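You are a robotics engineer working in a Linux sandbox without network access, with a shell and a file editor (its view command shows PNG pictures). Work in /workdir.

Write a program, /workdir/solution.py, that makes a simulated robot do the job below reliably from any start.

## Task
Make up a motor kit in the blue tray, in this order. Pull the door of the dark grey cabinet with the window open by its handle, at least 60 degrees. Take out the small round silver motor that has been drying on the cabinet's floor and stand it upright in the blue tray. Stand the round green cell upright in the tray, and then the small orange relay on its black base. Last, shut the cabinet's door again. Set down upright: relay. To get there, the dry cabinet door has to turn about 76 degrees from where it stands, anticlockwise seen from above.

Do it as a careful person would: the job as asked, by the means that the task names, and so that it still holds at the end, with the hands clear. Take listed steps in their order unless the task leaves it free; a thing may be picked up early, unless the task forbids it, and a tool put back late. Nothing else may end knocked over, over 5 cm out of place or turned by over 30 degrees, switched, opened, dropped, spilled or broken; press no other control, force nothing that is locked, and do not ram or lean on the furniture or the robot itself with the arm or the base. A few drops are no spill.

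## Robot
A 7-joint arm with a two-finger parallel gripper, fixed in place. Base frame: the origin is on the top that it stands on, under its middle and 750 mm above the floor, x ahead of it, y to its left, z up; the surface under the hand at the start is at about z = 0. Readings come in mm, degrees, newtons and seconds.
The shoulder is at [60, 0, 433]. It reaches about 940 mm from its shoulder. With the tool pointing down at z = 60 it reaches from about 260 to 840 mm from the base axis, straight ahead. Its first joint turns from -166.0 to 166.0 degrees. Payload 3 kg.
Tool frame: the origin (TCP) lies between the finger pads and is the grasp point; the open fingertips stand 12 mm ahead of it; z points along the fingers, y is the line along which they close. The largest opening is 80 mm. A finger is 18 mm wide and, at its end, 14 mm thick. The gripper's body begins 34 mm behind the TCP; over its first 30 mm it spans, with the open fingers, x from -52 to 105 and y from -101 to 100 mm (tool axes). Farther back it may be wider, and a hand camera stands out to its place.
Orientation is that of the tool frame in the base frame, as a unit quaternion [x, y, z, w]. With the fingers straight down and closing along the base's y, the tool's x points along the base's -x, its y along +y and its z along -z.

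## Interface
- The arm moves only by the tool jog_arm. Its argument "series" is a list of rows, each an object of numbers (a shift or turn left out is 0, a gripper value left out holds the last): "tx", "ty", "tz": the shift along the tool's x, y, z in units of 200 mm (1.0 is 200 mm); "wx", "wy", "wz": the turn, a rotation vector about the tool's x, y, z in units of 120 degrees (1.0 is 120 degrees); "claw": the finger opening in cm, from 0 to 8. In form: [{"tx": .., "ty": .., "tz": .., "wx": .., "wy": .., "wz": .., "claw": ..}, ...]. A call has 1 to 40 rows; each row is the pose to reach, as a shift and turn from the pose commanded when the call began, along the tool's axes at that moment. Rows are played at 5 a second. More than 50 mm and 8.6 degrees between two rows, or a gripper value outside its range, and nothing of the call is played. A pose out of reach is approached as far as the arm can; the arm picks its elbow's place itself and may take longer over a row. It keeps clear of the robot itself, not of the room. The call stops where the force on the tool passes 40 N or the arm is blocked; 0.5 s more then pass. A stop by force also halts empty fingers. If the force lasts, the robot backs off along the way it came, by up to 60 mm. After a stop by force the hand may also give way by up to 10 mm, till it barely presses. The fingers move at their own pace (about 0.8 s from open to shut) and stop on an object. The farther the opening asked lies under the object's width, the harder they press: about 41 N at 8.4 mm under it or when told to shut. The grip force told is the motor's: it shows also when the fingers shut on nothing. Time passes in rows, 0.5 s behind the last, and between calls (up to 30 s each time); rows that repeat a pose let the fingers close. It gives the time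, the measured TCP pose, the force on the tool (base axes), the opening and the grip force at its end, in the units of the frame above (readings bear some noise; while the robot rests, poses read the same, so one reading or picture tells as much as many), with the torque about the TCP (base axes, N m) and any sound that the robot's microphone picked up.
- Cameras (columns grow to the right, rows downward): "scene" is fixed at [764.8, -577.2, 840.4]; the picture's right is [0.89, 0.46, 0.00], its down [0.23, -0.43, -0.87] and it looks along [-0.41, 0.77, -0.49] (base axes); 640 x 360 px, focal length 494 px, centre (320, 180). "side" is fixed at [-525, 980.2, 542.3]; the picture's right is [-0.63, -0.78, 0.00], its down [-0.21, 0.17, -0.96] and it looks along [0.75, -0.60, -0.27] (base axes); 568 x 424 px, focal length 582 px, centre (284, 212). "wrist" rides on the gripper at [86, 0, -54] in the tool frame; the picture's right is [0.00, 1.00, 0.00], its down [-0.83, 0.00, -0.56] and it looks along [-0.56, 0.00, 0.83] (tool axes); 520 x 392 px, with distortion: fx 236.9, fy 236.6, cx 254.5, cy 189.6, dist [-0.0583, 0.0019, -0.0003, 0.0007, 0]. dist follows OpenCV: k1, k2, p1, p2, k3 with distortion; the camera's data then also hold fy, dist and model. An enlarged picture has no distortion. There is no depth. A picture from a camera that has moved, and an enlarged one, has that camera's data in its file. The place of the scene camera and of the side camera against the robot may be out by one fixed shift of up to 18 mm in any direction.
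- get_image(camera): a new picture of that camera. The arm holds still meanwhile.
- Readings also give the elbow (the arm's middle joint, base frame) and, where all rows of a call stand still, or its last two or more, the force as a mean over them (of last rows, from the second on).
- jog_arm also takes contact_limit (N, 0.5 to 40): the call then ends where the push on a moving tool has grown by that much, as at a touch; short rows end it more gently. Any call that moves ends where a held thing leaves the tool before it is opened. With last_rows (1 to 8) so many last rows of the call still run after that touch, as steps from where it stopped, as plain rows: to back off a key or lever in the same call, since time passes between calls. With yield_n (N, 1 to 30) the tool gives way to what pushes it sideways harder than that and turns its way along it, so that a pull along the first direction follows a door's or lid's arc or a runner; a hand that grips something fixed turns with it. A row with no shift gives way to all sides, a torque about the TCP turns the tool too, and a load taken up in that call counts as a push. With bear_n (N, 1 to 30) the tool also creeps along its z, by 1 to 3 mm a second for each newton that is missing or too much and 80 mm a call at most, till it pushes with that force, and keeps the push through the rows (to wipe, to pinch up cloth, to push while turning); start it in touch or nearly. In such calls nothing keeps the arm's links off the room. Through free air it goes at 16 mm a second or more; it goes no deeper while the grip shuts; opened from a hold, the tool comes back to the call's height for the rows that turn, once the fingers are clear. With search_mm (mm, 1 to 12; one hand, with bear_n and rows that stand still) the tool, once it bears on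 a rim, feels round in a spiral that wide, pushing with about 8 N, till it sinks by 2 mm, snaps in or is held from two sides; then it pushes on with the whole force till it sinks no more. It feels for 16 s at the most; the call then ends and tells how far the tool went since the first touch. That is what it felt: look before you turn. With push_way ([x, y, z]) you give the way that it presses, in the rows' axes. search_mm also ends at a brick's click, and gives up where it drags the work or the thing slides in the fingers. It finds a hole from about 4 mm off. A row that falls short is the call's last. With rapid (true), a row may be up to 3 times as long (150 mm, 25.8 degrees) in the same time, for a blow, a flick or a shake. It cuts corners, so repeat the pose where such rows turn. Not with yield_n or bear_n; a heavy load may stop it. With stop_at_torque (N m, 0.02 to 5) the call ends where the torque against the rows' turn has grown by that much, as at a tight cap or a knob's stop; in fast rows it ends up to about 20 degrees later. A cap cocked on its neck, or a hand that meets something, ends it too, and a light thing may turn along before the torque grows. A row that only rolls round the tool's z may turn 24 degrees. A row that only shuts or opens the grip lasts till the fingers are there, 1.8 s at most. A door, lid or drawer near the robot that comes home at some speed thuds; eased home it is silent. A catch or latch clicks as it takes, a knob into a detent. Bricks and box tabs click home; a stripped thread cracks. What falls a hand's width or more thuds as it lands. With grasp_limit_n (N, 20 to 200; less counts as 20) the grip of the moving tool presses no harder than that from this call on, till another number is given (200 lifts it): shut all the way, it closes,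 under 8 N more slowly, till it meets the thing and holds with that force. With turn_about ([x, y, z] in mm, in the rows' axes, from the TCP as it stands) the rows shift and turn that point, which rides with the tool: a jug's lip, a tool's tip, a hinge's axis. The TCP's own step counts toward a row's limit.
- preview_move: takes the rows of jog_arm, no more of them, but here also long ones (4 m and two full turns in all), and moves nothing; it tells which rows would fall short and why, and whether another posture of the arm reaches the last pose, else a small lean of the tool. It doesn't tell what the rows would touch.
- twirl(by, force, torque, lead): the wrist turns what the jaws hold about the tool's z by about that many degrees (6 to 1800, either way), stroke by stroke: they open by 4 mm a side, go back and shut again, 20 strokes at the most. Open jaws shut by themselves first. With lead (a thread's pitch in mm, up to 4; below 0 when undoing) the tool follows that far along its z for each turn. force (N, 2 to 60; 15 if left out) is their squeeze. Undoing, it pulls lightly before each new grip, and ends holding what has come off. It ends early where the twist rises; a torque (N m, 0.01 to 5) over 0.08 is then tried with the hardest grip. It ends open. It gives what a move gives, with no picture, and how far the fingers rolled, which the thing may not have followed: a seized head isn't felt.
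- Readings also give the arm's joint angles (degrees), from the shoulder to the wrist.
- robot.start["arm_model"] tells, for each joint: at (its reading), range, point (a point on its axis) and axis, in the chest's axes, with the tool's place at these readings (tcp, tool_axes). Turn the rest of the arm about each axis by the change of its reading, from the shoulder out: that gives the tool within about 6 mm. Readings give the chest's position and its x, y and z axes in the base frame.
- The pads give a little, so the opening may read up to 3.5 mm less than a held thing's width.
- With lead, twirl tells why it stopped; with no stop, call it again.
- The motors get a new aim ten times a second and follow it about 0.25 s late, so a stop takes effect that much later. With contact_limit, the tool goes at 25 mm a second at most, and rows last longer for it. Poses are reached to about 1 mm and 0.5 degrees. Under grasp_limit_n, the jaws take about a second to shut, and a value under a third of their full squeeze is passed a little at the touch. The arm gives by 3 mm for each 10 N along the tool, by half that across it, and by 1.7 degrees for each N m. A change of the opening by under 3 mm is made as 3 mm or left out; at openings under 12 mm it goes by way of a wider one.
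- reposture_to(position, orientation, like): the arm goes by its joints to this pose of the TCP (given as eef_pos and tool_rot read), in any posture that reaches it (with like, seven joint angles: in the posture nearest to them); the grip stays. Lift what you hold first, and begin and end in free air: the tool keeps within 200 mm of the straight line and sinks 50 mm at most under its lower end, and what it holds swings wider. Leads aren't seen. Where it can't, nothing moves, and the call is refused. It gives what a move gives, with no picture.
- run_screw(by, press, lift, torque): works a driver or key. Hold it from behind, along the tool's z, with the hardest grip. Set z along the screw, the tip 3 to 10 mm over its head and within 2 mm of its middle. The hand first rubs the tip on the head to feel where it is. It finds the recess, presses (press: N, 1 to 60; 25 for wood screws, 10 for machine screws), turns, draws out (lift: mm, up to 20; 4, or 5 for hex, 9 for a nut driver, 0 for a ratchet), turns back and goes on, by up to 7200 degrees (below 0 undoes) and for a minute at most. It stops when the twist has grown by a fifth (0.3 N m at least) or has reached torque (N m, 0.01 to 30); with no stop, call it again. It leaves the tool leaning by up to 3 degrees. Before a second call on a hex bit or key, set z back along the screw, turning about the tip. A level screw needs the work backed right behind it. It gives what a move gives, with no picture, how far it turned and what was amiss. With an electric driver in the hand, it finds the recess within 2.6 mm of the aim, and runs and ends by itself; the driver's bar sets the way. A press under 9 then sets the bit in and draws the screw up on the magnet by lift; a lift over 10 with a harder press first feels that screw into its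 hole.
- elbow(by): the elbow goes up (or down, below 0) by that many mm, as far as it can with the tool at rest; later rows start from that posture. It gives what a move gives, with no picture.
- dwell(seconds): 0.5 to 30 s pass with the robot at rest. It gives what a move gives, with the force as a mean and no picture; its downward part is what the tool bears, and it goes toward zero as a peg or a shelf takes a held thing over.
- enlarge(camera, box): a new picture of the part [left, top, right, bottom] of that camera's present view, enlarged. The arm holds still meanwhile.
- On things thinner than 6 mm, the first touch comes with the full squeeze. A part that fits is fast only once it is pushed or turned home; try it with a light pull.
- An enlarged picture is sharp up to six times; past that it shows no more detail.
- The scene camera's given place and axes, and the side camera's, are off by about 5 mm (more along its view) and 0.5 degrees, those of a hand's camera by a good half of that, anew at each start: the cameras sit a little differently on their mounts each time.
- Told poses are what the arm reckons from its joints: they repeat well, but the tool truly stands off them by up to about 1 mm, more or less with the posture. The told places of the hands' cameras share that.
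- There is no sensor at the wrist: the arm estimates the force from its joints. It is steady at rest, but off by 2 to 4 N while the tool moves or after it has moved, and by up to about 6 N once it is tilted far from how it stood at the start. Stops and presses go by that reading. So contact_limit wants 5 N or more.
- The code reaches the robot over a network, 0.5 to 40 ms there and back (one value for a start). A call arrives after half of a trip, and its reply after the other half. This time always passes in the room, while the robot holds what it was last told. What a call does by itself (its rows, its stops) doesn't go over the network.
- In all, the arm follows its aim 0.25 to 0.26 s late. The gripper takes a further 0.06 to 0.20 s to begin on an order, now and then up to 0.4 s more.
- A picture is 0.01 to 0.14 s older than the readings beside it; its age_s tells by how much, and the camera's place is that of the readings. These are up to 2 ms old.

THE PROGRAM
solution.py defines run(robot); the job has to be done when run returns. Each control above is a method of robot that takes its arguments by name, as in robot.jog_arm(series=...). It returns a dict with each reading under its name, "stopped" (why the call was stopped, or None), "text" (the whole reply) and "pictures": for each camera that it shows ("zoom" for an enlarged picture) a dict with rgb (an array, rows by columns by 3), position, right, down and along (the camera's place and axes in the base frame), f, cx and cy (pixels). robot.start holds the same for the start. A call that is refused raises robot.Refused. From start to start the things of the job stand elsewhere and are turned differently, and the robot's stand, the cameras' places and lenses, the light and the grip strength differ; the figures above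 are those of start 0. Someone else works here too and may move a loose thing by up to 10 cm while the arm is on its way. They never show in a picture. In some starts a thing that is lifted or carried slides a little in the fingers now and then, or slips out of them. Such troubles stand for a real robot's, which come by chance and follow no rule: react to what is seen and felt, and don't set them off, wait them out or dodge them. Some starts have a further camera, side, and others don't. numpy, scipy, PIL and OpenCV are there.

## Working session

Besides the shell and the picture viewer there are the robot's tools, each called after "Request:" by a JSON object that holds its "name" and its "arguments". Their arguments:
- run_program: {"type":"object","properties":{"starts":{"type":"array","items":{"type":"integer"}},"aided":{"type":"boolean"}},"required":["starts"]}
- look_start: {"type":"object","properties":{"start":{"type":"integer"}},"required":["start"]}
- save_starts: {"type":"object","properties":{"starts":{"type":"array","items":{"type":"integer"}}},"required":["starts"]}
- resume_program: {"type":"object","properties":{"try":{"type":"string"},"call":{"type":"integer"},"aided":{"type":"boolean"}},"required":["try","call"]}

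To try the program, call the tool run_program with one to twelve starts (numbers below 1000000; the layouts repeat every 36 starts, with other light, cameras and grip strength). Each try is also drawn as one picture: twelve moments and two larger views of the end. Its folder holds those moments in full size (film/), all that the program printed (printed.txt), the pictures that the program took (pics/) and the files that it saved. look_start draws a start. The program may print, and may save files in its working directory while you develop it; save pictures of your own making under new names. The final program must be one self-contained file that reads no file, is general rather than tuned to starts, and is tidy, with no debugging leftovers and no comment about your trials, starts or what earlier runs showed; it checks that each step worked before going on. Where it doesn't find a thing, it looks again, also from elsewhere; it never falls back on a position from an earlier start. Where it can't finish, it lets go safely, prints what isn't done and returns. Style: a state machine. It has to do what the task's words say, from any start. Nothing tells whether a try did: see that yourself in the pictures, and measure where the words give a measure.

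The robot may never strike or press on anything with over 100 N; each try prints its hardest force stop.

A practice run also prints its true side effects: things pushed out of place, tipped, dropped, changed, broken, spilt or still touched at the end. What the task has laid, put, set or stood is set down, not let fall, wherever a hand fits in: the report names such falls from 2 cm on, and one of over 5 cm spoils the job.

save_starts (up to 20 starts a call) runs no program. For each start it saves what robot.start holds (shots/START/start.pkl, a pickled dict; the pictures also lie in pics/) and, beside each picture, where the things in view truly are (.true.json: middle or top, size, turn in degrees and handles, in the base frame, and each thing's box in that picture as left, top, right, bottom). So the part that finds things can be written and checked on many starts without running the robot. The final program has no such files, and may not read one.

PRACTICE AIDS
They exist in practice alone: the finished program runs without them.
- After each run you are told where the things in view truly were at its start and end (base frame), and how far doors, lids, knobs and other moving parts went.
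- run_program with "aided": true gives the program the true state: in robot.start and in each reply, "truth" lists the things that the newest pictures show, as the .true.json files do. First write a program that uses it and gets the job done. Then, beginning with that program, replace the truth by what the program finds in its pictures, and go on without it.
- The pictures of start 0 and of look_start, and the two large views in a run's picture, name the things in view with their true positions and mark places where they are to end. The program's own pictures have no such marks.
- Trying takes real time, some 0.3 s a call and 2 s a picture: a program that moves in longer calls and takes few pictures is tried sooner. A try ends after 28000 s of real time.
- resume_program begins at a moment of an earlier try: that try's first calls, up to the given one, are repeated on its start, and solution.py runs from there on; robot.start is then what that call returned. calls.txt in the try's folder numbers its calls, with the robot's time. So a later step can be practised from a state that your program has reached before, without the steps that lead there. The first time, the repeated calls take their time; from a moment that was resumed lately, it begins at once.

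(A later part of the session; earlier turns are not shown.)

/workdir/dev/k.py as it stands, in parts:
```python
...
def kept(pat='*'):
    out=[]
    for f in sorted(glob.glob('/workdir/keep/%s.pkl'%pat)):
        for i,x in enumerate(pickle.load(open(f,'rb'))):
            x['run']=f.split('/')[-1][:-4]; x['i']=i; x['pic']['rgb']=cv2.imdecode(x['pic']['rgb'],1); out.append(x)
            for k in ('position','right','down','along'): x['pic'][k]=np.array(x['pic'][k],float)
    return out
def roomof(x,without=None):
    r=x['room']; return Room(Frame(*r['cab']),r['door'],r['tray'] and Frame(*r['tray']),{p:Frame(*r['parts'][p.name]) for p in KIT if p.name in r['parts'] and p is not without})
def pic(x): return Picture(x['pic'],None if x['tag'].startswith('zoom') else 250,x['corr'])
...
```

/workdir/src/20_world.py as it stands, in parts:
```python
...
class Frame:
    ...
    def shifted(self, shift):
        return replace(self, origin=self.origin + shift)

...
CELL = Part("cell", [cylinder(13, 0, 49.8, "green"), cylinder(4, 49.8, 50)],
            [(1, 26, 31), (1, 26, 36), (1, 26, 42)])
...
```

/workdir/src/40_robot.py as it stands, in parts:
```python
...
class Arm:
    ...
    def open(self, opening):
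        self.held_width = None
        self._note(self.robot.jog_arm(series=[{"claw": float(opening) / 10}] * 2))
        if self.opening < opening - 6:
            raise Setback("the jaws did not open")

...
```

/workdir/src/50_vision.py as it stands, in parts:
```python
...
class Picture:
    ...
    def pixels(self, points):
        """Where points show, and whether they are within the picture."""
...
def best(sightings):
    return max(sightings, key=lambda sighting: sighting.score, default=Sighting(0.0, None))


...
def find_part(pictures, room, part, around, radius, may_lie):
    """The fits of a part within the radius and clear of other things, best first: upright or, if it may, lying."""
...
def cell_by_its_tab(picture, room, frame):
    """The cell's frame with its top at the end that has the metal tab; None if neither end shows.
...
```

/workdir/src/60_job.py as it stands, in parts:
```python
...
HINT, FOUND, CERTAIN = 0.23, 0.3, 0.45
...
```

```bash
cd /workdir; cat dev/k.py; echo ------; cat dev/t_tab2.py; echo ------; cat dev/fuzz.sh; echo -----; cat dev/build.sh; echo ----; cat dev/inject2.py; ls keep | head -80
```

```text
exec(open('/workdir/dev/v.py').read())
def kept(pat='*'):
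    out=[]
    for f in sorted(glob.glob('/workdir/keep/%s.pkl'%pat)):
        for i,x in enumerate(pickle.load(open(f,'rb'))):
            x['run']=f.split('/')[-1][:-4]; x['i']=i; x['pic']['rgb']=cv2.imdecode(x['pic']['rgb'],1); out.append(x)
            for k in ('position','right','down','along'): x['pic'][k]=np.array(x['pic'][k],float)
    return out
def roomof(x,without=None):
    r=x['room']; return Room(Frame(*r['cab']),r['door'],r['tray'] and Frame(*r['tray']),{p:Frame(*r['parts'][p.name]) for p in KIT if p.name in r['parts'] and p is not without})
def pic(x): return Picture(x['pic'],None if x['tag'].startswith('zoom') else 250,x['corr'])
def cand(x): return Frame(*x['cand'][1:])
def istrue(x,part,frame,tol=12): return np.linalg.norm(frame.to_base(part.middle)-x['truth'][NAMES[part.name]]['centre'])<tol
------
exec(open('/workdir/dev/k.py').read())
R=pickle.load(open('/tmp/tab.pkl','rb'))
yy,xx=np.mgrid[-14:15,-14:15]; rr=np.hypot(xx,yy)
for r in R:
    L=np.log(r['rgb']+6); g=L[...,1]-L[...,0]
    r['old']=colour_map(r['rgb'],'green')[rr<=8].mean()
    r['mid']=np.median(g[rr<=3]); r['hi']=np.percentile(g[rr<=10],85); r['lo']=np.percentile(g[rr<=7],25)
    r['f']=r['lo']/r['hi']
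up=[r for r in R if r['tilt']<5]
print('upright: old',np.percentile([r['old'] for r in up],[0,50,95,100]).round(2),'lo',np.percentile([r['lo'] for r in up],[0,50,95,100]).round(2),'hi',np.percentile([r['hi'] for r in up],[0,5,50,100]).round(2),'f',np.percentile([r['f'] for r in up],[0,50,95,100]).round(2))
S=sorted([r for r in R if r['tilt']>=5],key=lambda r:r['f'])+sorted(up,key=lambda r:-r['f'])[:5]
ims=[]
for r in S:
    im=cv2.resize(r['rgb'][...,::-1].astype(np.uint8),(130,130),interpolation=cv2.INTER_NEAREST); im=np.vstack([im,np.zeros((48,130,3),np.uint8)])
    for k,s in enumerate(('t%d old%.2f'%(r['tilt'],r['old']),'lo%.2f hi%.2f'%(r['lo'],r['hi']),'f%.2f %s'%(r['f'],'Z' if 'zoom' in r['tag'] else ''))): cv2.putText(im,s,(2,143+15*k),0,.42,(0,255,255),1)
    ims.append(im)
while len(ims)%10: ims.append(ims[0]*0)
cv2.imwrite('/workdir/dev/a.png',np.vstack([np.hstack(ims[k:k+10]) for k in range(0,len(ims),10)]))
------
# fuzz.sh mode from to
export OMP_NUM_THREADS=1; cd /workdir
python dev/fake.py $1 $(seq $2 2 $3) > /tmp/f_$1_a.txt 2>&1 & python dev/fake.py $1 $(seq $(($2+1)) 2 $3) > /tmp/f_$1_b.txt 2>&1; wait
cat /tmp/f_$1_a.txt /tmp/f_$1_b.txt | sort -n
-----
# build.sh            -> final file;   build.sh dev [hook] -> with the logging harness
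cd /workdir; cat src/00_head.py src/10_arm.py src/20_world.py src/30_plan.py src/35_moves.py src/40_robot.py src/50_vision.py src/60_job.py > solution.py
if [ "$1" = dev ]; then cat dev/spy.py $2 >> solution.py; fi
python -m py_compile solution.py && wc -l solution.py
----


# ---- dev: drop a part on purpose onto one that stands in the tray ----
INJ={}
def _carry(j,fn):
    if not INJ:
        r=np.random.default_rng(int(abs(np.array(SPY.start['eef_pos'])).sum()*10)); k=1+(r.random()<.35)
        INJ.update(victim=KIT[k],other=KIT[r.integers(k)],off=spin(r.uniform(0,360))[:,0]*r.uniform(6,16),h=r.uniform(66,85))
        SPY.say('INJECT plan',INJ['victim'].name,'onto',INJ['other'].name,INJ['off'],INJ['h'])
    state=fn(j)
    if state is State.SET_DOWN and j.hold.part is INJ['victim'] and j.room.stands_in_tray(INJ['other']) and j.room.in_tray(j.placing.choice.origin):
        a=j.arm; foot=j.placing.choice.origin+HOVER*UP; INJ['victim']=None
        shift=j.room.parts[INJ['other']].origin*[1,1,0]+INJ['off']+INJ['h']*UP-foot
        P=[(a.place+shift*UP,a.axes),(a.place+shift,a.axes)]
        if a.rank([Option(P)],[Setting(j.room.boxes(),j.hold.width+14,slack=3)]*2,onward=True): a.move(*P)
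        else: SPY.say('INJECT no room, dropping here')
        SPY.say('INJECT drop'); a.held_width=None
        SPY.jog_arm(series=[{'claw':(j.hold.width+14)/10}]*2); SPY.jog_arm(series=[{'tz':-0.06},{'tz':-0.12}]); a._note(SPY.jog_arm(series=[{'claw':0.0}]*2))
        raise Setback('what the jaws held has slipped')
    return state
HOOKS['carry']=_carry
016_start21.pkl
016_start36.pkl
016_start38.pkl
016_start40.pkl
016_start45.pkl
016_start51.pkl
016_start52.pkl
016_start54.pkl
016_start59.pkl
016_start60.pkl
016_start63.pkl
016_start64.pkl
017_start10.pkl
017_start11.pkl
017_start12.pkl
017_start13.pkl
017_start14.pkl
017_start3.pkl
017_start38.pkl
017_start5.pkl
017_start6.pkl
017_start64.pkl
017_start7.pkl
017_start8.pkl
018_start17.pkl
018_start19.pkl
018_start20.pkl
018_start22.pkl
018_start25.pkl
018_start26.pkl
018_start29.pkl
018_start30.pkl
018_start32.pkl
018_start33.pkl
018_start34.pkl
018_start35.pkl
023_start1001.pkl
023_start1003.pkl
023_start1005.pkl
023_start1006.pkl
023_start1010.pkl
023_start1014.pkl
023_start1017.pkl
023_start1021.pkl
```

```bash
cd /workdir; cat dev/fake.py
```

```text
# toy world for dry runs of planning + job logic. usage: fake.py mode starts...   mode: plain|slip|lie|move
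import sys,time,io,contextlib,os,traceback; sys.path.insert(0,'/workdir/dev')
from util import *
exec(''.join(open(f'/workdir/src/{n}.py').read() for n in '00_head 10_arm 20_world 30_plan 35_moves 40_robot 50_vision 60_job'.split()))
NAMES={MOTOR:'damp motor',CELL:'cell with a tab',RELAY:'open relay'}
class Fake:
    class Refused(Exception): pass
    def __init__(s,n,mode):
        st,T=load(n%36); s.K=Kinematics(st); s.q=np.array(st['joint angles']); s.w=80; s.start=st; s.mode=mode; s.rng=np.random.default_rng(n); s.n=0; s.hops=0
        o,R=hframe(T); t=T.get('blue board tray'); c=t['centre'] if t else T['blue board tray_top']['top']; t=t or T['blue board tray_top']
        s.W=Room(Frame(o,heading(R[:,0])),0,Frame(np.array(c)*[1,1,0],t['yaw']),{p:Frame(np.array([*T[k]['centre'][:2],T[k]['foot_top_z'][0]],float),T[k]['yaw']) for p,k in NAMES.items()})
        s.held=None; s.door=False; s.victim=KIT[s.rng.integers(1,3)] if mode=='knock' else KIT[s.rng.integers(3)] if mode!='plain' else None; s.count=s.rng.integers(3,45); s.notes=[]; s.path={}; s.hits={}
    def pose(s): p,R,_=s.K.forward(s.q); return p[0],R[0]
    def rep(s,stopped=None):
        p,R=s.pose(); s.n+=1; F=np.zeros(3); txt=''
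        if s.door and s.W.door_angle<0.2: F=s.W.door.axes[:,0]*30*s.W.door_angle; txt='heard: click'
        return dict(eef_pos=p.tolist(),tool_rot=Rotation.from_matrix(R).as_quat().tolist(),contact_force=F.tolist(),opening=s.w,stopped=stopped,text=txt,**{'joint angles':s.q.tolist()})
    def carry(s):
        p,R=s.pose()
        if s.door: s.W.door_angle=wrap(heading(s.W.cabinet.to_local(p))-heading(HANDLE))
        if s.held:
            part,o,A=s.held; s.W.parts[part]=Frame(p+R@o,0,R@A); s.path.setdefault(part.name,[]).append(s.W.cabinet.to_local(s.W.middle_of(part)))
    def settle(s,part,lie=False,scatter=0):
        f=s.W.parts[part]; A=f.axes
        for _ in range(200):
            m=f.to_base(part.middle)+scatter*s.rng.normal(size=3); spot=s.W.floor_under(m)
            if lie: g=part.resting(spot,s.rng.uniform(0,360),part.lying_rests[s.rng.integers(len(part.lying_rests))])
            elif A[2,2]>0.85: g=part.resting(spot,heading(A[:,0]))
            else: g=part.resting(spot,heading(A[:,2]),max(part.lying_rests,key=lambda r:r[2]@A[2]))
            if not scatter or (distance_to(s.W.boxes(without=part),g.to_base(part.corners)+[0,0,1]).min()>0.5 and s.W.cabinet.to_local(spot)[1]<355): break
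        if lie and part.is_round and s.rng.random()<0.6:
            way=spin(g.yaw+90)[:,0]
            for _ in range(s.rng.integers(20,80)):
                h=g.shifted(way)
                if distance_to(s.W.boxes(without=part),h.to_base(part.corners)+[0,0,1]).min()<0.3:
                    for h in (g.turned(a,part.middle).shifted(way*.5) for a in (2,-2)):
                        if distance_to(s.W.boxes(without=part),h.to_base(part.corners)+[0,0,1]).min()>=0.3: break
                    else: break
                if s.W.cabinet.to_local(h.to_base(part.middle))[1]>350 or s.W.floor_under(h.to_base(part.middle))[2]!=spot[2]: break
                g=h; way=spin(g.yaw+90)[:,0]
        s.W.parts[part]=g
    def watch(s,q):
        c,rad,p,A=s.K.spheres(q); W=s.W; held=s.held and s.held[0]
        near=[k for k in W.parts if k is not held and np.linalg.norm(W.middle_of(k)-p[-1])>45]
        things=[(CABINET_WALLS,W.cabinet,'cab'),(TRAY_WALLS,W.tray,'tray'),(STAND_PLATE,BASE,'plate')]+[(k,W.parts[k],k.name) for k in near]+[(DOOR,W.door,'door')]
        balls={'links':(c[:,4:],rad[4:])}
        for n,S in (('hand',np.array(HAND_SPHERES,float)),('fingers',finger_spheres(s.w))): balls[n]=(p[:,None]+S[:,:3]@A.swapaxes(1,2),S[:,3])
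        if held:
            part,o,B=s.held; L=o+np.linspace(13,part.size[2]-12,4)[:,None]*B[:,2]; balls['load']=(p[:,None]+L@A.swapaxes(1,2),12)
        for shape,f,name in things:
            for n,(cc,r) in balls.items():
                g=(distance_to(shape.boxes(f),cc)-r).min()
                if g<s.hits.get(n+'-'+name,-1.5): s.hits[n+'-'+name]=round(float(g))
    def reposture_to(s,position,orientation,like): s.watch(np.linspace(s.q,like,8)); s.q=np.array(like); s.hops+=bool(s.held); s.top=max(getattr(s,'top',0),position[2]*bool(s.held)); s.carry(); return s.rep()
    def jog_arm(s,series,**k):
        assert 1<=len(series)<=40; p,R=s.pose(); last=np.zeros(6)
        for i,r in enumerate(series):
            v=np.array([r.get(n,0) for n in 'tx ty tz wx wy wz'.split()])*([200]*3+[120]*3)
            assert np.linalg.norm((v-last)[:3])<=50 and (Rotation.from_rotvec(v[3:],degrees=True)*Rotation.from_rotvec(last[3:],degrees=True).inv()).magnitude()<np.radians(8.6); last=v
            s.q=s.K.track(s.q,p+R@v[:3],R@Rotation.from_rotvec(v[3:],degrees=True).as_matrix())[0][0]; s.carry(); s.watch(s.q)
            if s.held:
                part=s.held[0]; f=s.W.parts[part]
                if 'contact_limit' in k and v[:3]@R[2]<0 and f.to_base(part.corners)[:,2].min()<s.W.floor_under(f.origin)[2]-0.5: return s.rep('touch')
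                if part is s.victim and s.mode in('slip','lie') and 'contact_limit' not in k:
                    s.count-=1
                    if s.count<0:
                        s.held=s.victim=None; s.w=0; s.settle(part,s.mode=='lie',25); g=s.W.parts[part]
                        s.notes.append('SLIP %s %s %.0f%s'%(part.name,s.W.cabinet.to_local(g.to_base(part.middle)).round(),wrap(g.yaw-s.W.cabinet.yaw),' tray' if s.W.in_tray(g.origin) else '')); return s.rep('left the tool')
            if s.w==0 and not s.held:
                P_=s.pose()[0]
                for part,f in s.W.parts.items():
                    m=f.to_base(part.middle); top=f.to_base(part.corners)[:,2].max()
                    if not f.upright and np.linalg.norm((P_-m)[:2])<10 and P_[2]-12<top:
                        if 'contact_limit' in k: return s.rep('touch')
                        d=(R@(np.array([series[-1].get(n,0) for n in ('tx','ty','tz')])))*[1,1,0]
                        if np.linalg.norm(d)>0.05 and not getattr(s,'rolled',0)==s.n: s.rolled=s.n; s.W.parts[part]=f.shifted(unit(d)*s.rng.uniform(7,16)); s.notes.append('ROLL')
            if 'claw' in r and i==0:
                assert 0<=r['claw']<=8
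                if r['claw']>0:
                    s.w=r['claw']*10; s.door=False; s.W.door_angle=max(0,s.W.door_angle)
                    if s.held: s.settle(s.held[0]); s.held=None
                else:
                    s.w=0
                    if np.linalg.norm((s.W.door.to_base(HANDLE)-p)[:2])<8 and p[2]>190: s.door=True; s.w=10
                    for part,f in s.W.parts.items():
                        l=f.to_local(p+6*R[:,2]*(not f.upright))
                        if np.hypot(*l[:2])<12.5 and 3<l[2]<part.size[2]+2: s.held=(part,(f.origin-p)@R,R.T@f.axes); s.w=part.size[2] if abs(f.axes[:,2]@R[:,1])>0.7 else 26 if part.is_round or abs(f.axes[:,0]@R[:,1])>0.7 else 15
        return s.rep()
    def get_image(s,camera):
        p,R=s.pose()
        if s.mode=='knock' and s.held and s.held[0] is s.victim and s.W.in_tray(s.W.middle_of(s.victim)):
            part=s.victim; s.held=s.victim=None; s.w=0; other=KIT[s.rng.integers(KIT.index(part))]; s.W.parts[part]=Frame(s.W.parts[other].origin+90*UP)
            keep=s.W.parts.pop(part); s.settle(other,True,18); s.W.parts[part]=keep; s.settle(part,s.rng.random()<.8,22)
            s.notes.append('KNOCK '+' '.join('%s %s %.0f'%(k.name,s.W.tray.to_local(s.W.middle_of(k)).round(),wrap(s.W.parts[k].yaw-s.W.tray.yaw)) for k in (part,other)))
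        if s.mode=='move' and s.victim and np.linalg.norm(s.W.middle_of(s.victim)-p)<85:
            part,f=s.victim,s.W.parts[s.victim]; s.victim=None
            for _ in range(300):
                g=f.shifted(spin(s.rng.uniform(0,360))[:,0]*s.rng.uniform(60,100)).turned(s.rng.normal(0,20)); l=s.W.cabinet.to_local(g.origin)
                if s.W.floor_under(g.origin)[2]==f.origin[2] and distance_to(s.W.boxes(without=part),g.origin[None]+[0,0,35])[0]>28 and l[1]<345 and (part is not MOTOR or l[0]>25): break
            s.W.parts[part]=g; s.notes.append('MOVED %s %s'%(part.name,l.round()))
        c,n=np.cos(np.radians(34)),np.sin(np.radians(34))
        return dict(pictures={'wrist':dict(s.start['pictures']['wrist'],position=p+R@CAMERA_PLACE,right=R[:,1],down=R@[-c,0,-n],along=R@[-n,0,c])})
    def enlarge(s,camera,box):
        assert 0<=box[0]<box[2]<=520 and 0<=box[1]<box[3]<=392,box
        return dict(pictures={'zoom':s.get_image(camera)['pictures']['wrist']})
def cell_by_its_tab(p,room,f): return f
def shows(P,pt): return all(p.pixels(pt)[1] for p in P)
def camera_correction(*a): return np.zeros(3)
def locate_cabinet(P): return Sighting(.5,F.W.cabinet)
def match(P,shape,frames,*a): return [Sighting(.5*(shape is TRAY or shows(P,frames[0].to_base(shape.middle)*[1,1,.3])),frames[0])]
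def measure_cabinet(p,g): return Sighting(.5,g)
def measure_door(p,room,angles): return F.W.door_angle,.5
def find_tray(P,room,a,r): return Sighting(.5*shows(P,F.W.tray.origin),F.W.tray)
def fit_part(P,room,part,f): g=F.W.parts[part]; return Sighting(.5*shows(P,F.W.middle_of(part)),g)
def find_part(P,room,part,a,r,lie):
    g=F.W.parts[part]; return [Sighting(.6,g)] if shows(P,F.W.middle_of(part)) and np.linalg.norm((F.W.middle_of(part)-a)[:2])<r+40 and (lie or g.upright) else []
_pick,_carry,_swing=Job.pick,Job.carry,Job.swing_door
def carry(j):
    r=_carry(j); b=j.placing.choice; F.notes.append('%s(%.0f,%.0f,%d)%s %.0f z%.0f'%(j.part.name[0],j.hold.width,j.hold.place[2],j.hold.lean,'' if j.room.in_tray(b.origin) else 'STOOD' if b.upright else 'LAID',j.placing.cost,np.mean([p[0][2] for p in j.placing.poses[:21]])-j.placing.poses[-4][0][2] if len(j.placing.poses)>8 else -1)); return r
def swing(j,g): F.notes.append('door%d'%g); _swing(j,g)
Job.carry,Job.swing_door=carry,swing
if __name__=='__main__':
    for n in map(int,sys.argv[2:]):
        f=io.StringIO(); t=time.time(); F=Fake(n,sys.argv[1])
        with contextlib.redirect_stdout(f):
            try: run(F)
            except Exception: print(' '.join(traceback.format_exc().split('\n')[-4:]))
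        ok=all(F.W.stands_in_tray(p) for p in KIT) and F.W.door_angle<1
        L=[l for l in f.getvalue().split('\n') if l and 'The kit stands' not in l and 'slipped' not in l]
        import pickle; pickle.dump((F.path,F.W.cabinet.to_local(F.W.tray.to_base(TRAY.corners)),F.W.cabinet.to_local(np.zeros(3))),open('/tmp/path_%d.pkl'%n,'wb'))
        print(n,'ok' if ok else 'FAIL','%.0fs'%(time.time()-t),F.n,'hops %d/%.0f'%(F.hops,F.top),'|',' | '.join(F.notes),dict(Counter(L)) or '','HIT %s'%F.hits if F.hits else '',flush=True)
```

```bash
cd /workdir; cat dev/v.py; echo; cat dev/t_tab.py; echo; cat dev/spy.py; cat src/20_world.py
```

```text
import sys,time; sys.path.insert(0,'/workdir/dev')
from data import *
exec(''.join(open(f'/workdir/src/{n}.py').read() for n in '00_head 10_arm 20_world 30_plan 35_moves 50_vision'.split()))
cv2.setNumThreads(1)
NAMES={'motor':'damp motor','cell':'cell with a tab','relay':'open relay'}
def tframe(t): return Frame(np.array([*t['centre'][:2],t['foot_top_z'][0]],float),t['yaw'])
def overlay(pic,shape,frame,radius=None,px=200):
    radius=radius or np.linalg.norm(shape.size)*0.7; P=Patch(pic,frame.to_base(shape.middle),px//2,2*radius/px,[],[])
    f=cast(shape,frame,P.eye,P.rays)[1]; e=(f!=np.roll(f,1,0))|(f!=np.roll(f,1,1)); im=P.rgb[:,:,::-1].astype(np.uint8).copy(); im[e]=(255,0,255); return im

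def truecab(D,x):
    o,R=hframe([y for y in D if y['run']==x['run'] and 'damp motor' in y['truth'] and 'dry cabinet door' in y['truth']][0]['truth']); return Frame(o,heading(R[:,0]))
_c={}
def corr(D,x):
    if x['run'] not in _c:
        s=[y for y in D if y['run']==x['run'] and y['tag'].startswith('survey')][0]; _c[x['run']]=camera_correction(Picture(s['pic']),s['last']['opening'])
    return _c[x['run']]
def trueroom(D,x):
    T=x['truth']; r=Room(truecab(D,x),T['dry cabinet door']['now'])
    if 'blue board tray' in T: r.tray=tframe(T['blue board tray'])
    for p in KIT:
        if NAMES[p.name] in T and T[NAMES[p.name]]['tilt']<5: r.parts[p]=tframe(T[NAMES[p.name]])
    return r

exec(open('/workdir/dev/k.py').read())
D=kept('*'); R=[]
for x in D:
    t=x['seen'].get('cell with a tab')
    if not t or x['room']['cab'] is None or x['tag'].startswith(('carry','pick','survey','find_')): continue
    p=pic(x); room=roomof(x,CELL); c=np.array(t['centre'],float)
    if not p.pixels(c)[1] or np.linalg.norm(c-p.eye)>380: continue
    if t['tilt']<5 or t['tilt']>175:
        if not x['tag'].startswith(('check_kit','locate cell','zoom locate cell')): continue
        s=fit_part([p],room,CELL,Frame(c*[1,1,0])); ends=[s.frame]
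    else:
        if 'cell' not in x['tag']: continue
        s=best(find_part([p],room,CELL,c,10,True))
        if s.frame is None or s.frame.upright: continue
        ends=[s.frame,CELL.end_for_end(s.frame)]
    if s.score<.4 or np.linalg.norm(s.frame.to_base(CELL.middle)-c)>8: continue
    for end in ends:
        g=np.array([[(a,b,50) for a in np.arange(-14,14.1,1)] for b in np.arange(-14,14.1,1)]); face=end.to_base(g); m=face.mean(axis=(0,1))
        cos=unit(p.eye-m)@end.axes[:,2]
        if cos>.35 and p.pixels(face)[1].all() and distance_to(room.solids(without=CELL),np.linspace(m,p.eye,200)).min()>5:
            R.append(dict(run=x['run'],i=x['i'],tag=x['tag'],tilt=t['tilt'],cos=cos,rgb=cv2.remap(p.rgb,p.pixels(face)[0],None,cv2.INTER_LINEAR)))
pickle.dump(R,open('/tmp/tab.pkl','wb')); print(len(R),Counter(round(r['tilt']/90) for r in R))



# ---------------- dev harness (never part of the final file) ----------------
import pickle,time,sys as _sys,traceback
np.set_printoptions(suppress=True,linewidth=200,precision=1)
NAMES={'motor':'damp motor','cell':'cell with a tab','relay':'open relay'}
class Spy:
    def __init__(s,r): s.r=r; s.start=r.start; s.Refused=r.Refused; s.n=0; s.truth={}; s.data=[]; s.last=r.start; s.state=''; s.job=None; s.log=open('log.txt','w'); s.upd(r.start)
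    def say(s,*a): print(*a,file=s.log,flush=True)
    def upd(s,r):
        for t in r.get('truth',[]):
            if 'top' not in t:
                o=s.truth.get(t['name'])
                if o and 'tilt' in t and (o['centre']!=t['centre'] or o['tilt']!=t['tilt']): s.say('   truth',t['name'],t['centre'],'yaw',t['yaw'],'tilt',t['tilt'],t.get('foot_top_z'))
                s.truth[t['name']]=t
    def __getattr__(s,k):
        def f(**a):
            s.n+=1
            try: r=getattr(s.r,k)(**a)
            except s.Refused as e: s.say(s.n,k,'REFUSED',e); raise
            if k in('get_image','enlarge'):
                T={t['name']:t for t in r.get('truth',[]) if 'top' not in t}; s.upd(r); j=s.job; p=r['pictures']['zoom' if k=='enlarge' else a['camera']]
                s.data.append(dict(tag=('zoom ' if k=='enlarge' else '')+s.state,n=s.n,pic=p,seen=T,truth=dict(s.truth),last={k:s.last[k] for k in ('eef_pos','tool_rot','opening','joint angles')},corr=j.correction,
                    room=dict(cab=j.room.cabinet and (j.room.cabinet.origin,j.room.cabinet.yaw),door=j.room.door_angle,tray=j.room.tray and (j.room.tray.origin,j.room.tray.yaw),parts={q.name:(f.origin,f.yaw,f.rest) for q,f in j.room.parts.items()})))
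                s.say(s.n,'PIC' if k=='get_image' else 'PICZ',len(s.data)-1)
            elif 'eef_pos' in r:
                s.last=r
                ex=[l for l in r['text'].split('\n') if l.startswith('heard')]
                s.say(s.n,k[:4],r['time'],np.array(r['eef_pos']),np.array(r['joint angles']).round(),'F',r['contact_force'],'w',r['opening'],r['grasp_force'],(r['stopped'] or '')[:70],ex or '', ('dq %.1f'%np.abs(np.array(a['like'])-r['joint angles']).max()) if 'like' in a else '')
                s.upd(r)
            return r
        return f
def _desc(x):
    if isinstance(x,list): return '; '.join(map(_desc,x[:3]))
    if isinstance(x,Sighting): return '%.2f %s'%(x.score,x.frame and '%s %.1f%s'%(x.frame.origin,x.frame.yaw,'' if x.frame.upright else ' LYING%.0f'%np.degrees(np.arccos(x.frame.rest[2,2]))))
    if isinstance(x,Frame): return '%s %.0f'%(x.origin,x.yaw)
    return str(x)
def _watch(name):
    fn=globals()[name]
    def g(*a,**k):
        r=fn(*a,**k)
        if _sys._getframe(1).f_code.co_name not in ('<listcomp>','find_part','leaning_fits'): SPY.say('  ',name,*[p.name for p in a if isinstance(p,Part)],_desc(r))
        return r
    globals()[name]=g
for _n in 'cell_by_its_tab camera_correction locate_cabinet measure_cabinet measure_door find_tray fit_part find_part'.split(): _watch(_n)
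def _state(name):
    fn=getattr(Job,name)
    def g(self):
        SPY.state=name+' '+(self.part.name if self.part else '')
        if name!='choose': SPY.say('STATE',SPY.state,self.hold and 'w%.0f %s lean %.0f'%(self.hold.width,self.hold.place,self.hold.lean) or '')
        try: return HOOKS.get(name,lambda j,f:f(j))(self,fn)
        except Setback as e: SPY.say('SETBACK',e); raise
    setattr(Job,name,g)
HOOKS={}
for _s in State:
    if _s is not State.END: _state(_s.name.lower())
def run(robot):
    global SPY
    SPY=Spy(robot); SPY.job=j=Job(SPY); t=time.time()
    try: j.run()
    finally:
        SPY.say('real %.0f s'%(time.time()-t)); pickle.dump(SPY.data,open('data.pkl','wb'))
# --------------------------------------------------------------------------
# The things of the job and the room they take up
# --------------------------------------------------------------------------

@dataclass
class Frame:
    """A place, a turn about the vertical and, for a thing that lies, how it is tipped over."""
    origin: np.ndarray
    yaw: float = 0.0
    rest: np.ndarray = field(default_factory=lambda: np.eye(3))

    @property
    def axes(self):
        return spin(self.yaw) @ self.rest

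    @property
    def upright(self):
        return self.rest[2, 2] > 0.9

    def to_base(self, points):
        return self.origin + np.asarray(points, float) @ self.axes.T

    def to_local(self, points):
        return (np.asarray(points, float) - self.origin) @ self.axes

    def shifted(self, shift):
        return replace(self, origin=self.origin + shift)

    def turned(self, degrees, pivot=(0, 0, 0)):
        """Turned about the vertical through one of its own points."""
        turned = replace(self, yaw=self.yaw + degrees)
        return turned.shifted(self.to_base(pivot) - turned.to_base(pivot))

    def box(self, low, high, rounding=0.0):
        """An obstacle: middle, half sizes, yaw and the radius of its upright edges."""
        low, high = np.array(low, float), np.array(high, float)
        return np.r_[self.to_base((low + high) / 2), np.abs(self.rest) @ (high - low) / 2, self.yaw, rounding]


@dataclass(frozen=True)
class Solid:
    """A box, or the upright cylinder within it."""
    low: tuple
    high: tuple
    colour: str = None
    is_round: bool = False


class Shape:
    """Solids that make up a thing. Its frame has the origin under its foot and z along its height."""

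    def __init__(self, *solids):
        self.solids = solids
        self.corners = np.array([corner for solid in solids for corner in product(*zip(solid.low, solid.high))], float)
        self.low, self.high = self.corners.min(axis=0), self.corners.max(axis=0)
        self.middle, self.size = (self.low + self.high) / 2, self.high - self.low

    def boxes(self, frame):
        return [frame.box(solid.low, solid.high) for solid in self.solids]

    def resting(self, spot, yaw, rest=np.eye(3)):
        """Its frame when it rests on a level surface with its middle over the spot."""
        frame = Frame(np.zeros(3), yaw, rest)
        return frame.shifted(spot - [*frame.to_base(self.middle)[:2], frame.to_base(self.corners)[:, 2].min()])


class Part(Shape):
    """A part of the kit, with the ways to take it: (axis that the jaws close along, width, height)."""

    def __init__(self, name, solids, grips):
        super().__init__(*solids)
        self.name, self.grips = name, grips
        self.is_round = solids[0].is_round
        rolls = {0: 90} if self.is_round else {0: 95, 90: 100, 180: 95, 270: 100}
        self.lying_rests = [tipped(angle) @ spin(roll) for roll, angle in rolls.items()]

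    def end_for_end(self, frame):
        """The frame that puts it in the same place with its top and its foot swapped."""
        return Frame(frame.to_base(self.size[2] * UP), frame.yaw + 180, spin(180) @ frame.rest @ tipped(180))

    def boxes(self, frame):
        return [frame.box(self.low, self.high, self.high[0] if self.is_round and frame.upright else 0)]


def cylinder(radius, foot, top, colour=None, x=0.0):
    return Solid((x - radius, -radius, foot), (x + radius, radius, top), colour, True)


MOTOR = Part("motor", [cylinder(13.4, 0, 3.5), cylinder(13.2, 3.5, 37), cylinder(4.5, 37, 40),
                       cylinder(3.5, 42.5, 49, "orange")], [(1, 27, 24), (1, 27, 29), (1, 27, 35)])
CELL = Part("cell", [cylinder(13, 0, 49.8, "green"), cylinder(4, 49.8, 50)],
            [(1, 26, 31), (1, 26, 36), (1, 26, 42)])
RELAY = Part("relay", [Solid((-15, -11, 0), (15, 11, 4), "black"), cylinder(8, 4, 22, "orange", x=-4.5),
                       Solid((8.5, -7, 4), (11.5, 7, 24), "orange"), Solid((-13, -6, 24), (13, 6, 26))],
             [(1, 16, 19.5), (0, 26, 19.5)])
KIT = (MOTOR, CELL, RELAY)

TRAY_FLOOR = 3.0
TRAY = Shape(*(Solid(low, high, "blue") for low, high in (
    ((-75, -60, 0), (-72, 60, 30)), ((72, -60, 0), (75, 60, 30)), ((-75, -60, 0), (75, -57, 30)),
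    ((-75, 57, 0), (75, 60, 30)), ((-75, -60, 0), (75, 60, TRAY_FLOOR)))))
TRAY_WALLS = Shape(*TRAY.solids[:4])

# The cabinet's frame: origin on the bench under the hinge, x into the cabinet, y along the shut door.
CABINET_FLOOR = 100.0
BENCH_EDGE = 372.0
HANDLE, HANDLE_WIDTH = np.array([-40.0, 333.0, 250.0]), 10.0
DOOR = Shape(Solid((-8, -3, 100), (10, 357, 400), "dark"), Solid((-8.5, 23, 125), (10.5, 331, 376), "dark"))
HANDLE_BAR = Shape(Solid((-46, 327, 188), (-34, 339, 312)), Solid((-46, 327, 188), (0, 339, 200)),
                   Solid((-46, 327, 300), (0, 339, 312)))
CABINET = Shape(Solid((11, -3, 0), (291, 357, 400), "dark"), Solid((10, 7, 12), (11, 347, 96), "pale"),
                Solid((9, 180, 36), (10, 256, 66), "dark"), *DOOR.solids)
CABINET_PANEL = Shape(Solid((10, 7, 12), (11, 347, 96), "pale"), Solid((9, 180, 36), (10, 256, 66), "black"),
                      Solid((-8, -3, 100), (10, 357, 123), "black"))
# The cabinet's base, back, roof, sides, shelf and switch.
CABINET_WALLS = Shape(*(Solid(*corners) for corners in (
    ((8, -3, 0), (291, 357, CABINET_FLOOR)), ((270, -3, 0), (291, 357, 400)), ((10, -3, 384), (291, 357, 400)),
    ((10, -3, 0), (291, 14, 400)), ((10, 341, 0), (291, 357, 400)), ((55, -3, 276), (291, 357, 286)),
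    ((-6, 298, 22), (10, 329, 70)))))
# Room kept for the bench's instruments, which stand beyond the cabinet's hinge side.
INSTRUMENTS = Shape(*(Solid(*corners) for corners in (
    ((-1200, -600, 0), (300, -150, 150)), ((-1200, -600, 0), (300, -200, 370)), ((-536, -74, 0), (-404, 38, 41)),
    ((-529, -66, 40), (-412, 33, 66)), ((-504, 30, 57), (-436, 58, 67)))))

BASE = Frame(np.zeros(3))
# The bench itself, with the flat things that lie on it, and with small things that may stand on it.
BENCH_TOP, BENCH_FLATS, BENCH_CLUTTER = ([BASE.box((-3000, -3000, -100), (3000, 3000, z))] for z in (0, 20, 50))
# Until the cabinet is found, anything of its height may stand anywhere round the robot.
UNKNOWN = [BASE.turned(yaw).box((400, -3000, 0), (3000, 3000, 410)) for yaw in range(0, 360, 45)]
STAND_PLATE = Shape(Solid((-210, -138, 57), (143, 215, 101)))
STAND = [BASE.box(STAND_PLATE.low - 6, STAND_PLATE.high + 6), BASE.box((-130, -130, 0), (130, 130, 70), 130),
         BASE.box((-205, 130, 100), (-135, 200, 1200), 35)]
OWN_COLUMN = [BASE.box((-95, -95, 100), (135, 95, 200), 70), BASE.box((-10, -70, 100), (130, 70, 400), 70),
              BASE.box((-55, -115, 365), (175, 115, 500), 115)]


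def distance_to(boxes, points, far=130):
    """Distance from each point to the nearest of the boxes, up to `far`."""
    boxes, points = np.array(boxes, np.float32), np.asarray(points, np.float32)
    x, y, z = (np.ascontiguousarray(points[..., k]) for k in range(3))
    cos, sin = np.cos(np.radians(boxes[:, 6])), np.sin(np.radians(boxes[:, 6]))
    spans = (boxes[:, 3:6] * np.abs([cos, cos, np.ones_like(cos)]).T
             + boxes[:, [4, 3, 5]] * np.abs([sin, sin, np.zeros_like(sin)]).T + far)
    low, high = (x.min(), y.min(), z.min()), (x.max(), y.max(), z.max())
    near = ((boxes[:, :3] + spans > low) & (boxes[:, :3] - spans < high)).all(axis=1)
    nearest = np.full(x.shape, far, np.float32)
    for (cx, cy, cz, hx, hy, hz, _, rounding), c, s in zip(boxes[near], cos[near], sin[near]):
        a = np.abs((x - cx) * c + (y - cy) * s) - hx + rounding
        b = np.abs((y - cy) * c - (x - cx) * s) - hy + rounding
        flat = signed_length(a, b) - rounding
        nearest = np.minimum(nearest, signed_length(flat, np.abs(z - cz) - hz))
    return nearest


def signed_length(a, b):
    """Distance from a corner's inside, given the distances beyond its two sides; negative within."""
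    return np.sqrt(np.maximum(a, 0) ** 2 + np.maximum(b, 0) ** 2) + np.minimum(np.maximum(a, b), 0)


@dataclass
class Room:
    """Where things were last seen."""
    cabinet: Frame = None
    door_angle: float = 0.0
    tray: Frame = None
    parts: dict = field(default_factory=dict)

    @property
    def door(self):
        return self.cabinet and self.cabinet.turned(self.door_angle)

    def things(self, without=None):
        """The shapes that stand on the bench, each with its frame."""
        things = [(CABINET_WALLS, self.cabinet), (DOOR, self.door), (HANDLE_BAR, self.door),
                  (TRAY_WALLS, self.tray), *self.parts.items()]
        return [(shape, frame) for shape, frame in things if frame and shape is not without]

    def solids(self, without=None):
        return [box for shape, frame in self.things(without) for box in shape.boxes(frame)]

    def boxes(self, without=None):
        """All that the arm has to clear, the bench's top apart."""
        return STAND + (self.solids(without) + INSTRUMENTS.boxes(self.cabinet) if self.cabinet else UNKNOWN)

    def floors(self):
        return BENCH_TOP + [self.tray.box(TRAY.solids[4].low, TRAY.solids[4].high)]

    def in_tray(self, point):
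        return self.tray is not None and (np.abs(self.tray.to_local(point)[:2]) < TRAY.high[:2] - 6).all()

    def in_cabinet(self, point):
        x, y, _ = self.cabinet.to_local(point)
        return 10 < x < 291 and -3 < y < 357

    def to_edge(self, points):
        """How far points are within the bench's front edge."""
        return BENCH_EDGE - self.cabinet.to_local(points)[..., 1]

    def beyond_edge(self, margin):
        """A box round all that is nearer to the bench's front edge than the margin, or past it."""
        return self.cabinet.box((-3000, BENCH_EDGE - margin, -100), (3000, 3000, 3000))

    def floor_under(self, point):
        height = CABINET_FLOOR if self.in_cabinet(point) else TRAY_FLOOR if self.in_tray(point) else 0.0
        return np.array([point[0], point[1], height])

    def middle_of(self, part):
        return self.parts[part].to_base(part.middle)

    def stands_in_tray(self, part):
        return part in self.parts and self.parts[part].upright and self.in_tray(self.middle_of(part))

    def move_tray(self, tray):
        """Takes the tray's new place; what stands in it has gone along."""
        if self.tray:
            tray = replace(tray, yaw=self.tray.yaw + wrap(tray.yaw - self.tray.yaw, 180))
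            for part, frame in self.parts.items():
                if self.in_tray(self.middle_of(part)):
                    origin = tray.to_base(self.tray.to_local(frame.origin))
                    self.parts[part] = Frame(origin, frame.yaw + tray.yaw - self.tray.yaw, frame.rest)
        self.tray = tray
```

```bash
cd /workdir; cat > dev/t_tab3.py <<'EOF'
exec(open('/workdir/dev/k.py').read())
D=kept('*'); C=Counter(); rng=np.random.default_rng(0)
for x in D:
    t=x['seen'].get('cell with a tab')
    if not t or x['room']['cab'] is None or not x['tag'].startswith(('check_kit','locate cell','zoom locate cell')): continue
    p=pic(x); room=roomof(x,CELL); c=np.array(t['centre'],float)
    if not p.pixels(c)[1] or np.linalg.norm(c-p.eye)>400 or 5<t['tilt']<175: continue
    s=best(find_part([p],room,CELL,c,10,True))
    if s.score<FOUND: C['unseen']+=1; print('unseen',x['run'],x['i'],x['tag'],round(s.score,2)); continue
    if not s.frame.upright: C['seen lying']+=1; print('lying',x['run'],x['i'],x['tag']); continue
    for k in range(6):
        f=s.frame.shifted(np.r_[rng.normal(size=2)*1.2*(k>0),0])
        g=cell_by_its_tab(p,room,f)
        res='none' if g is None else 'up' if g.upright else 'head'
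        C[(round(t['tilt']/180),k>0,res)]+=1
        if res!=('up' if t['tilt']<5 else 'head'): print(x['run'],x['i'],x['tag'],t['tilt'],k,res)
print(C)
EOF
sed -i "s/exec(''.join(open(f'\/workdir\/src\/{n}.py').read() for n in '00_head 10_arm 20_world 30_plan 35_moves 50_vision'.split()))/exec(''.join(open(f'\/workdir\/src\/{n}.py').read() for n in '00_head 10_arm 20_world 30_plan 35_moves 40_robot 50_vision 60_job'.split()))/" dev/v.py
export OMP_NUM_THREADS=1; time timeout 560 python dev/t_tab3.py | tail -40
```

```text
016_start40 18 check_kit motor 0 0 none
016_start40 18 check_kit motor 0 1 none
016_start40 18 check_kit motor 0 2 none
016_start40 18 check_kit motor 0 3 none
016_start40 18 check_kit motor 0 4 none
016_start40 18 check_kit motor 0 5 none
lying 016_start54 13 check_kit motor
lying 017_start3 11 check_kit motor
Counter({(0, True, 'up'): 1020, (0, False, 'up'): 204, (1, True, 'head'): 35, (1, False, 'head'): 7, (0, True, 'none'): 5, 'seen lying': 2, (0, False, 'none'): 1})
real	3m42.458s
user	3m41.001s
sys	0m1.319s
```

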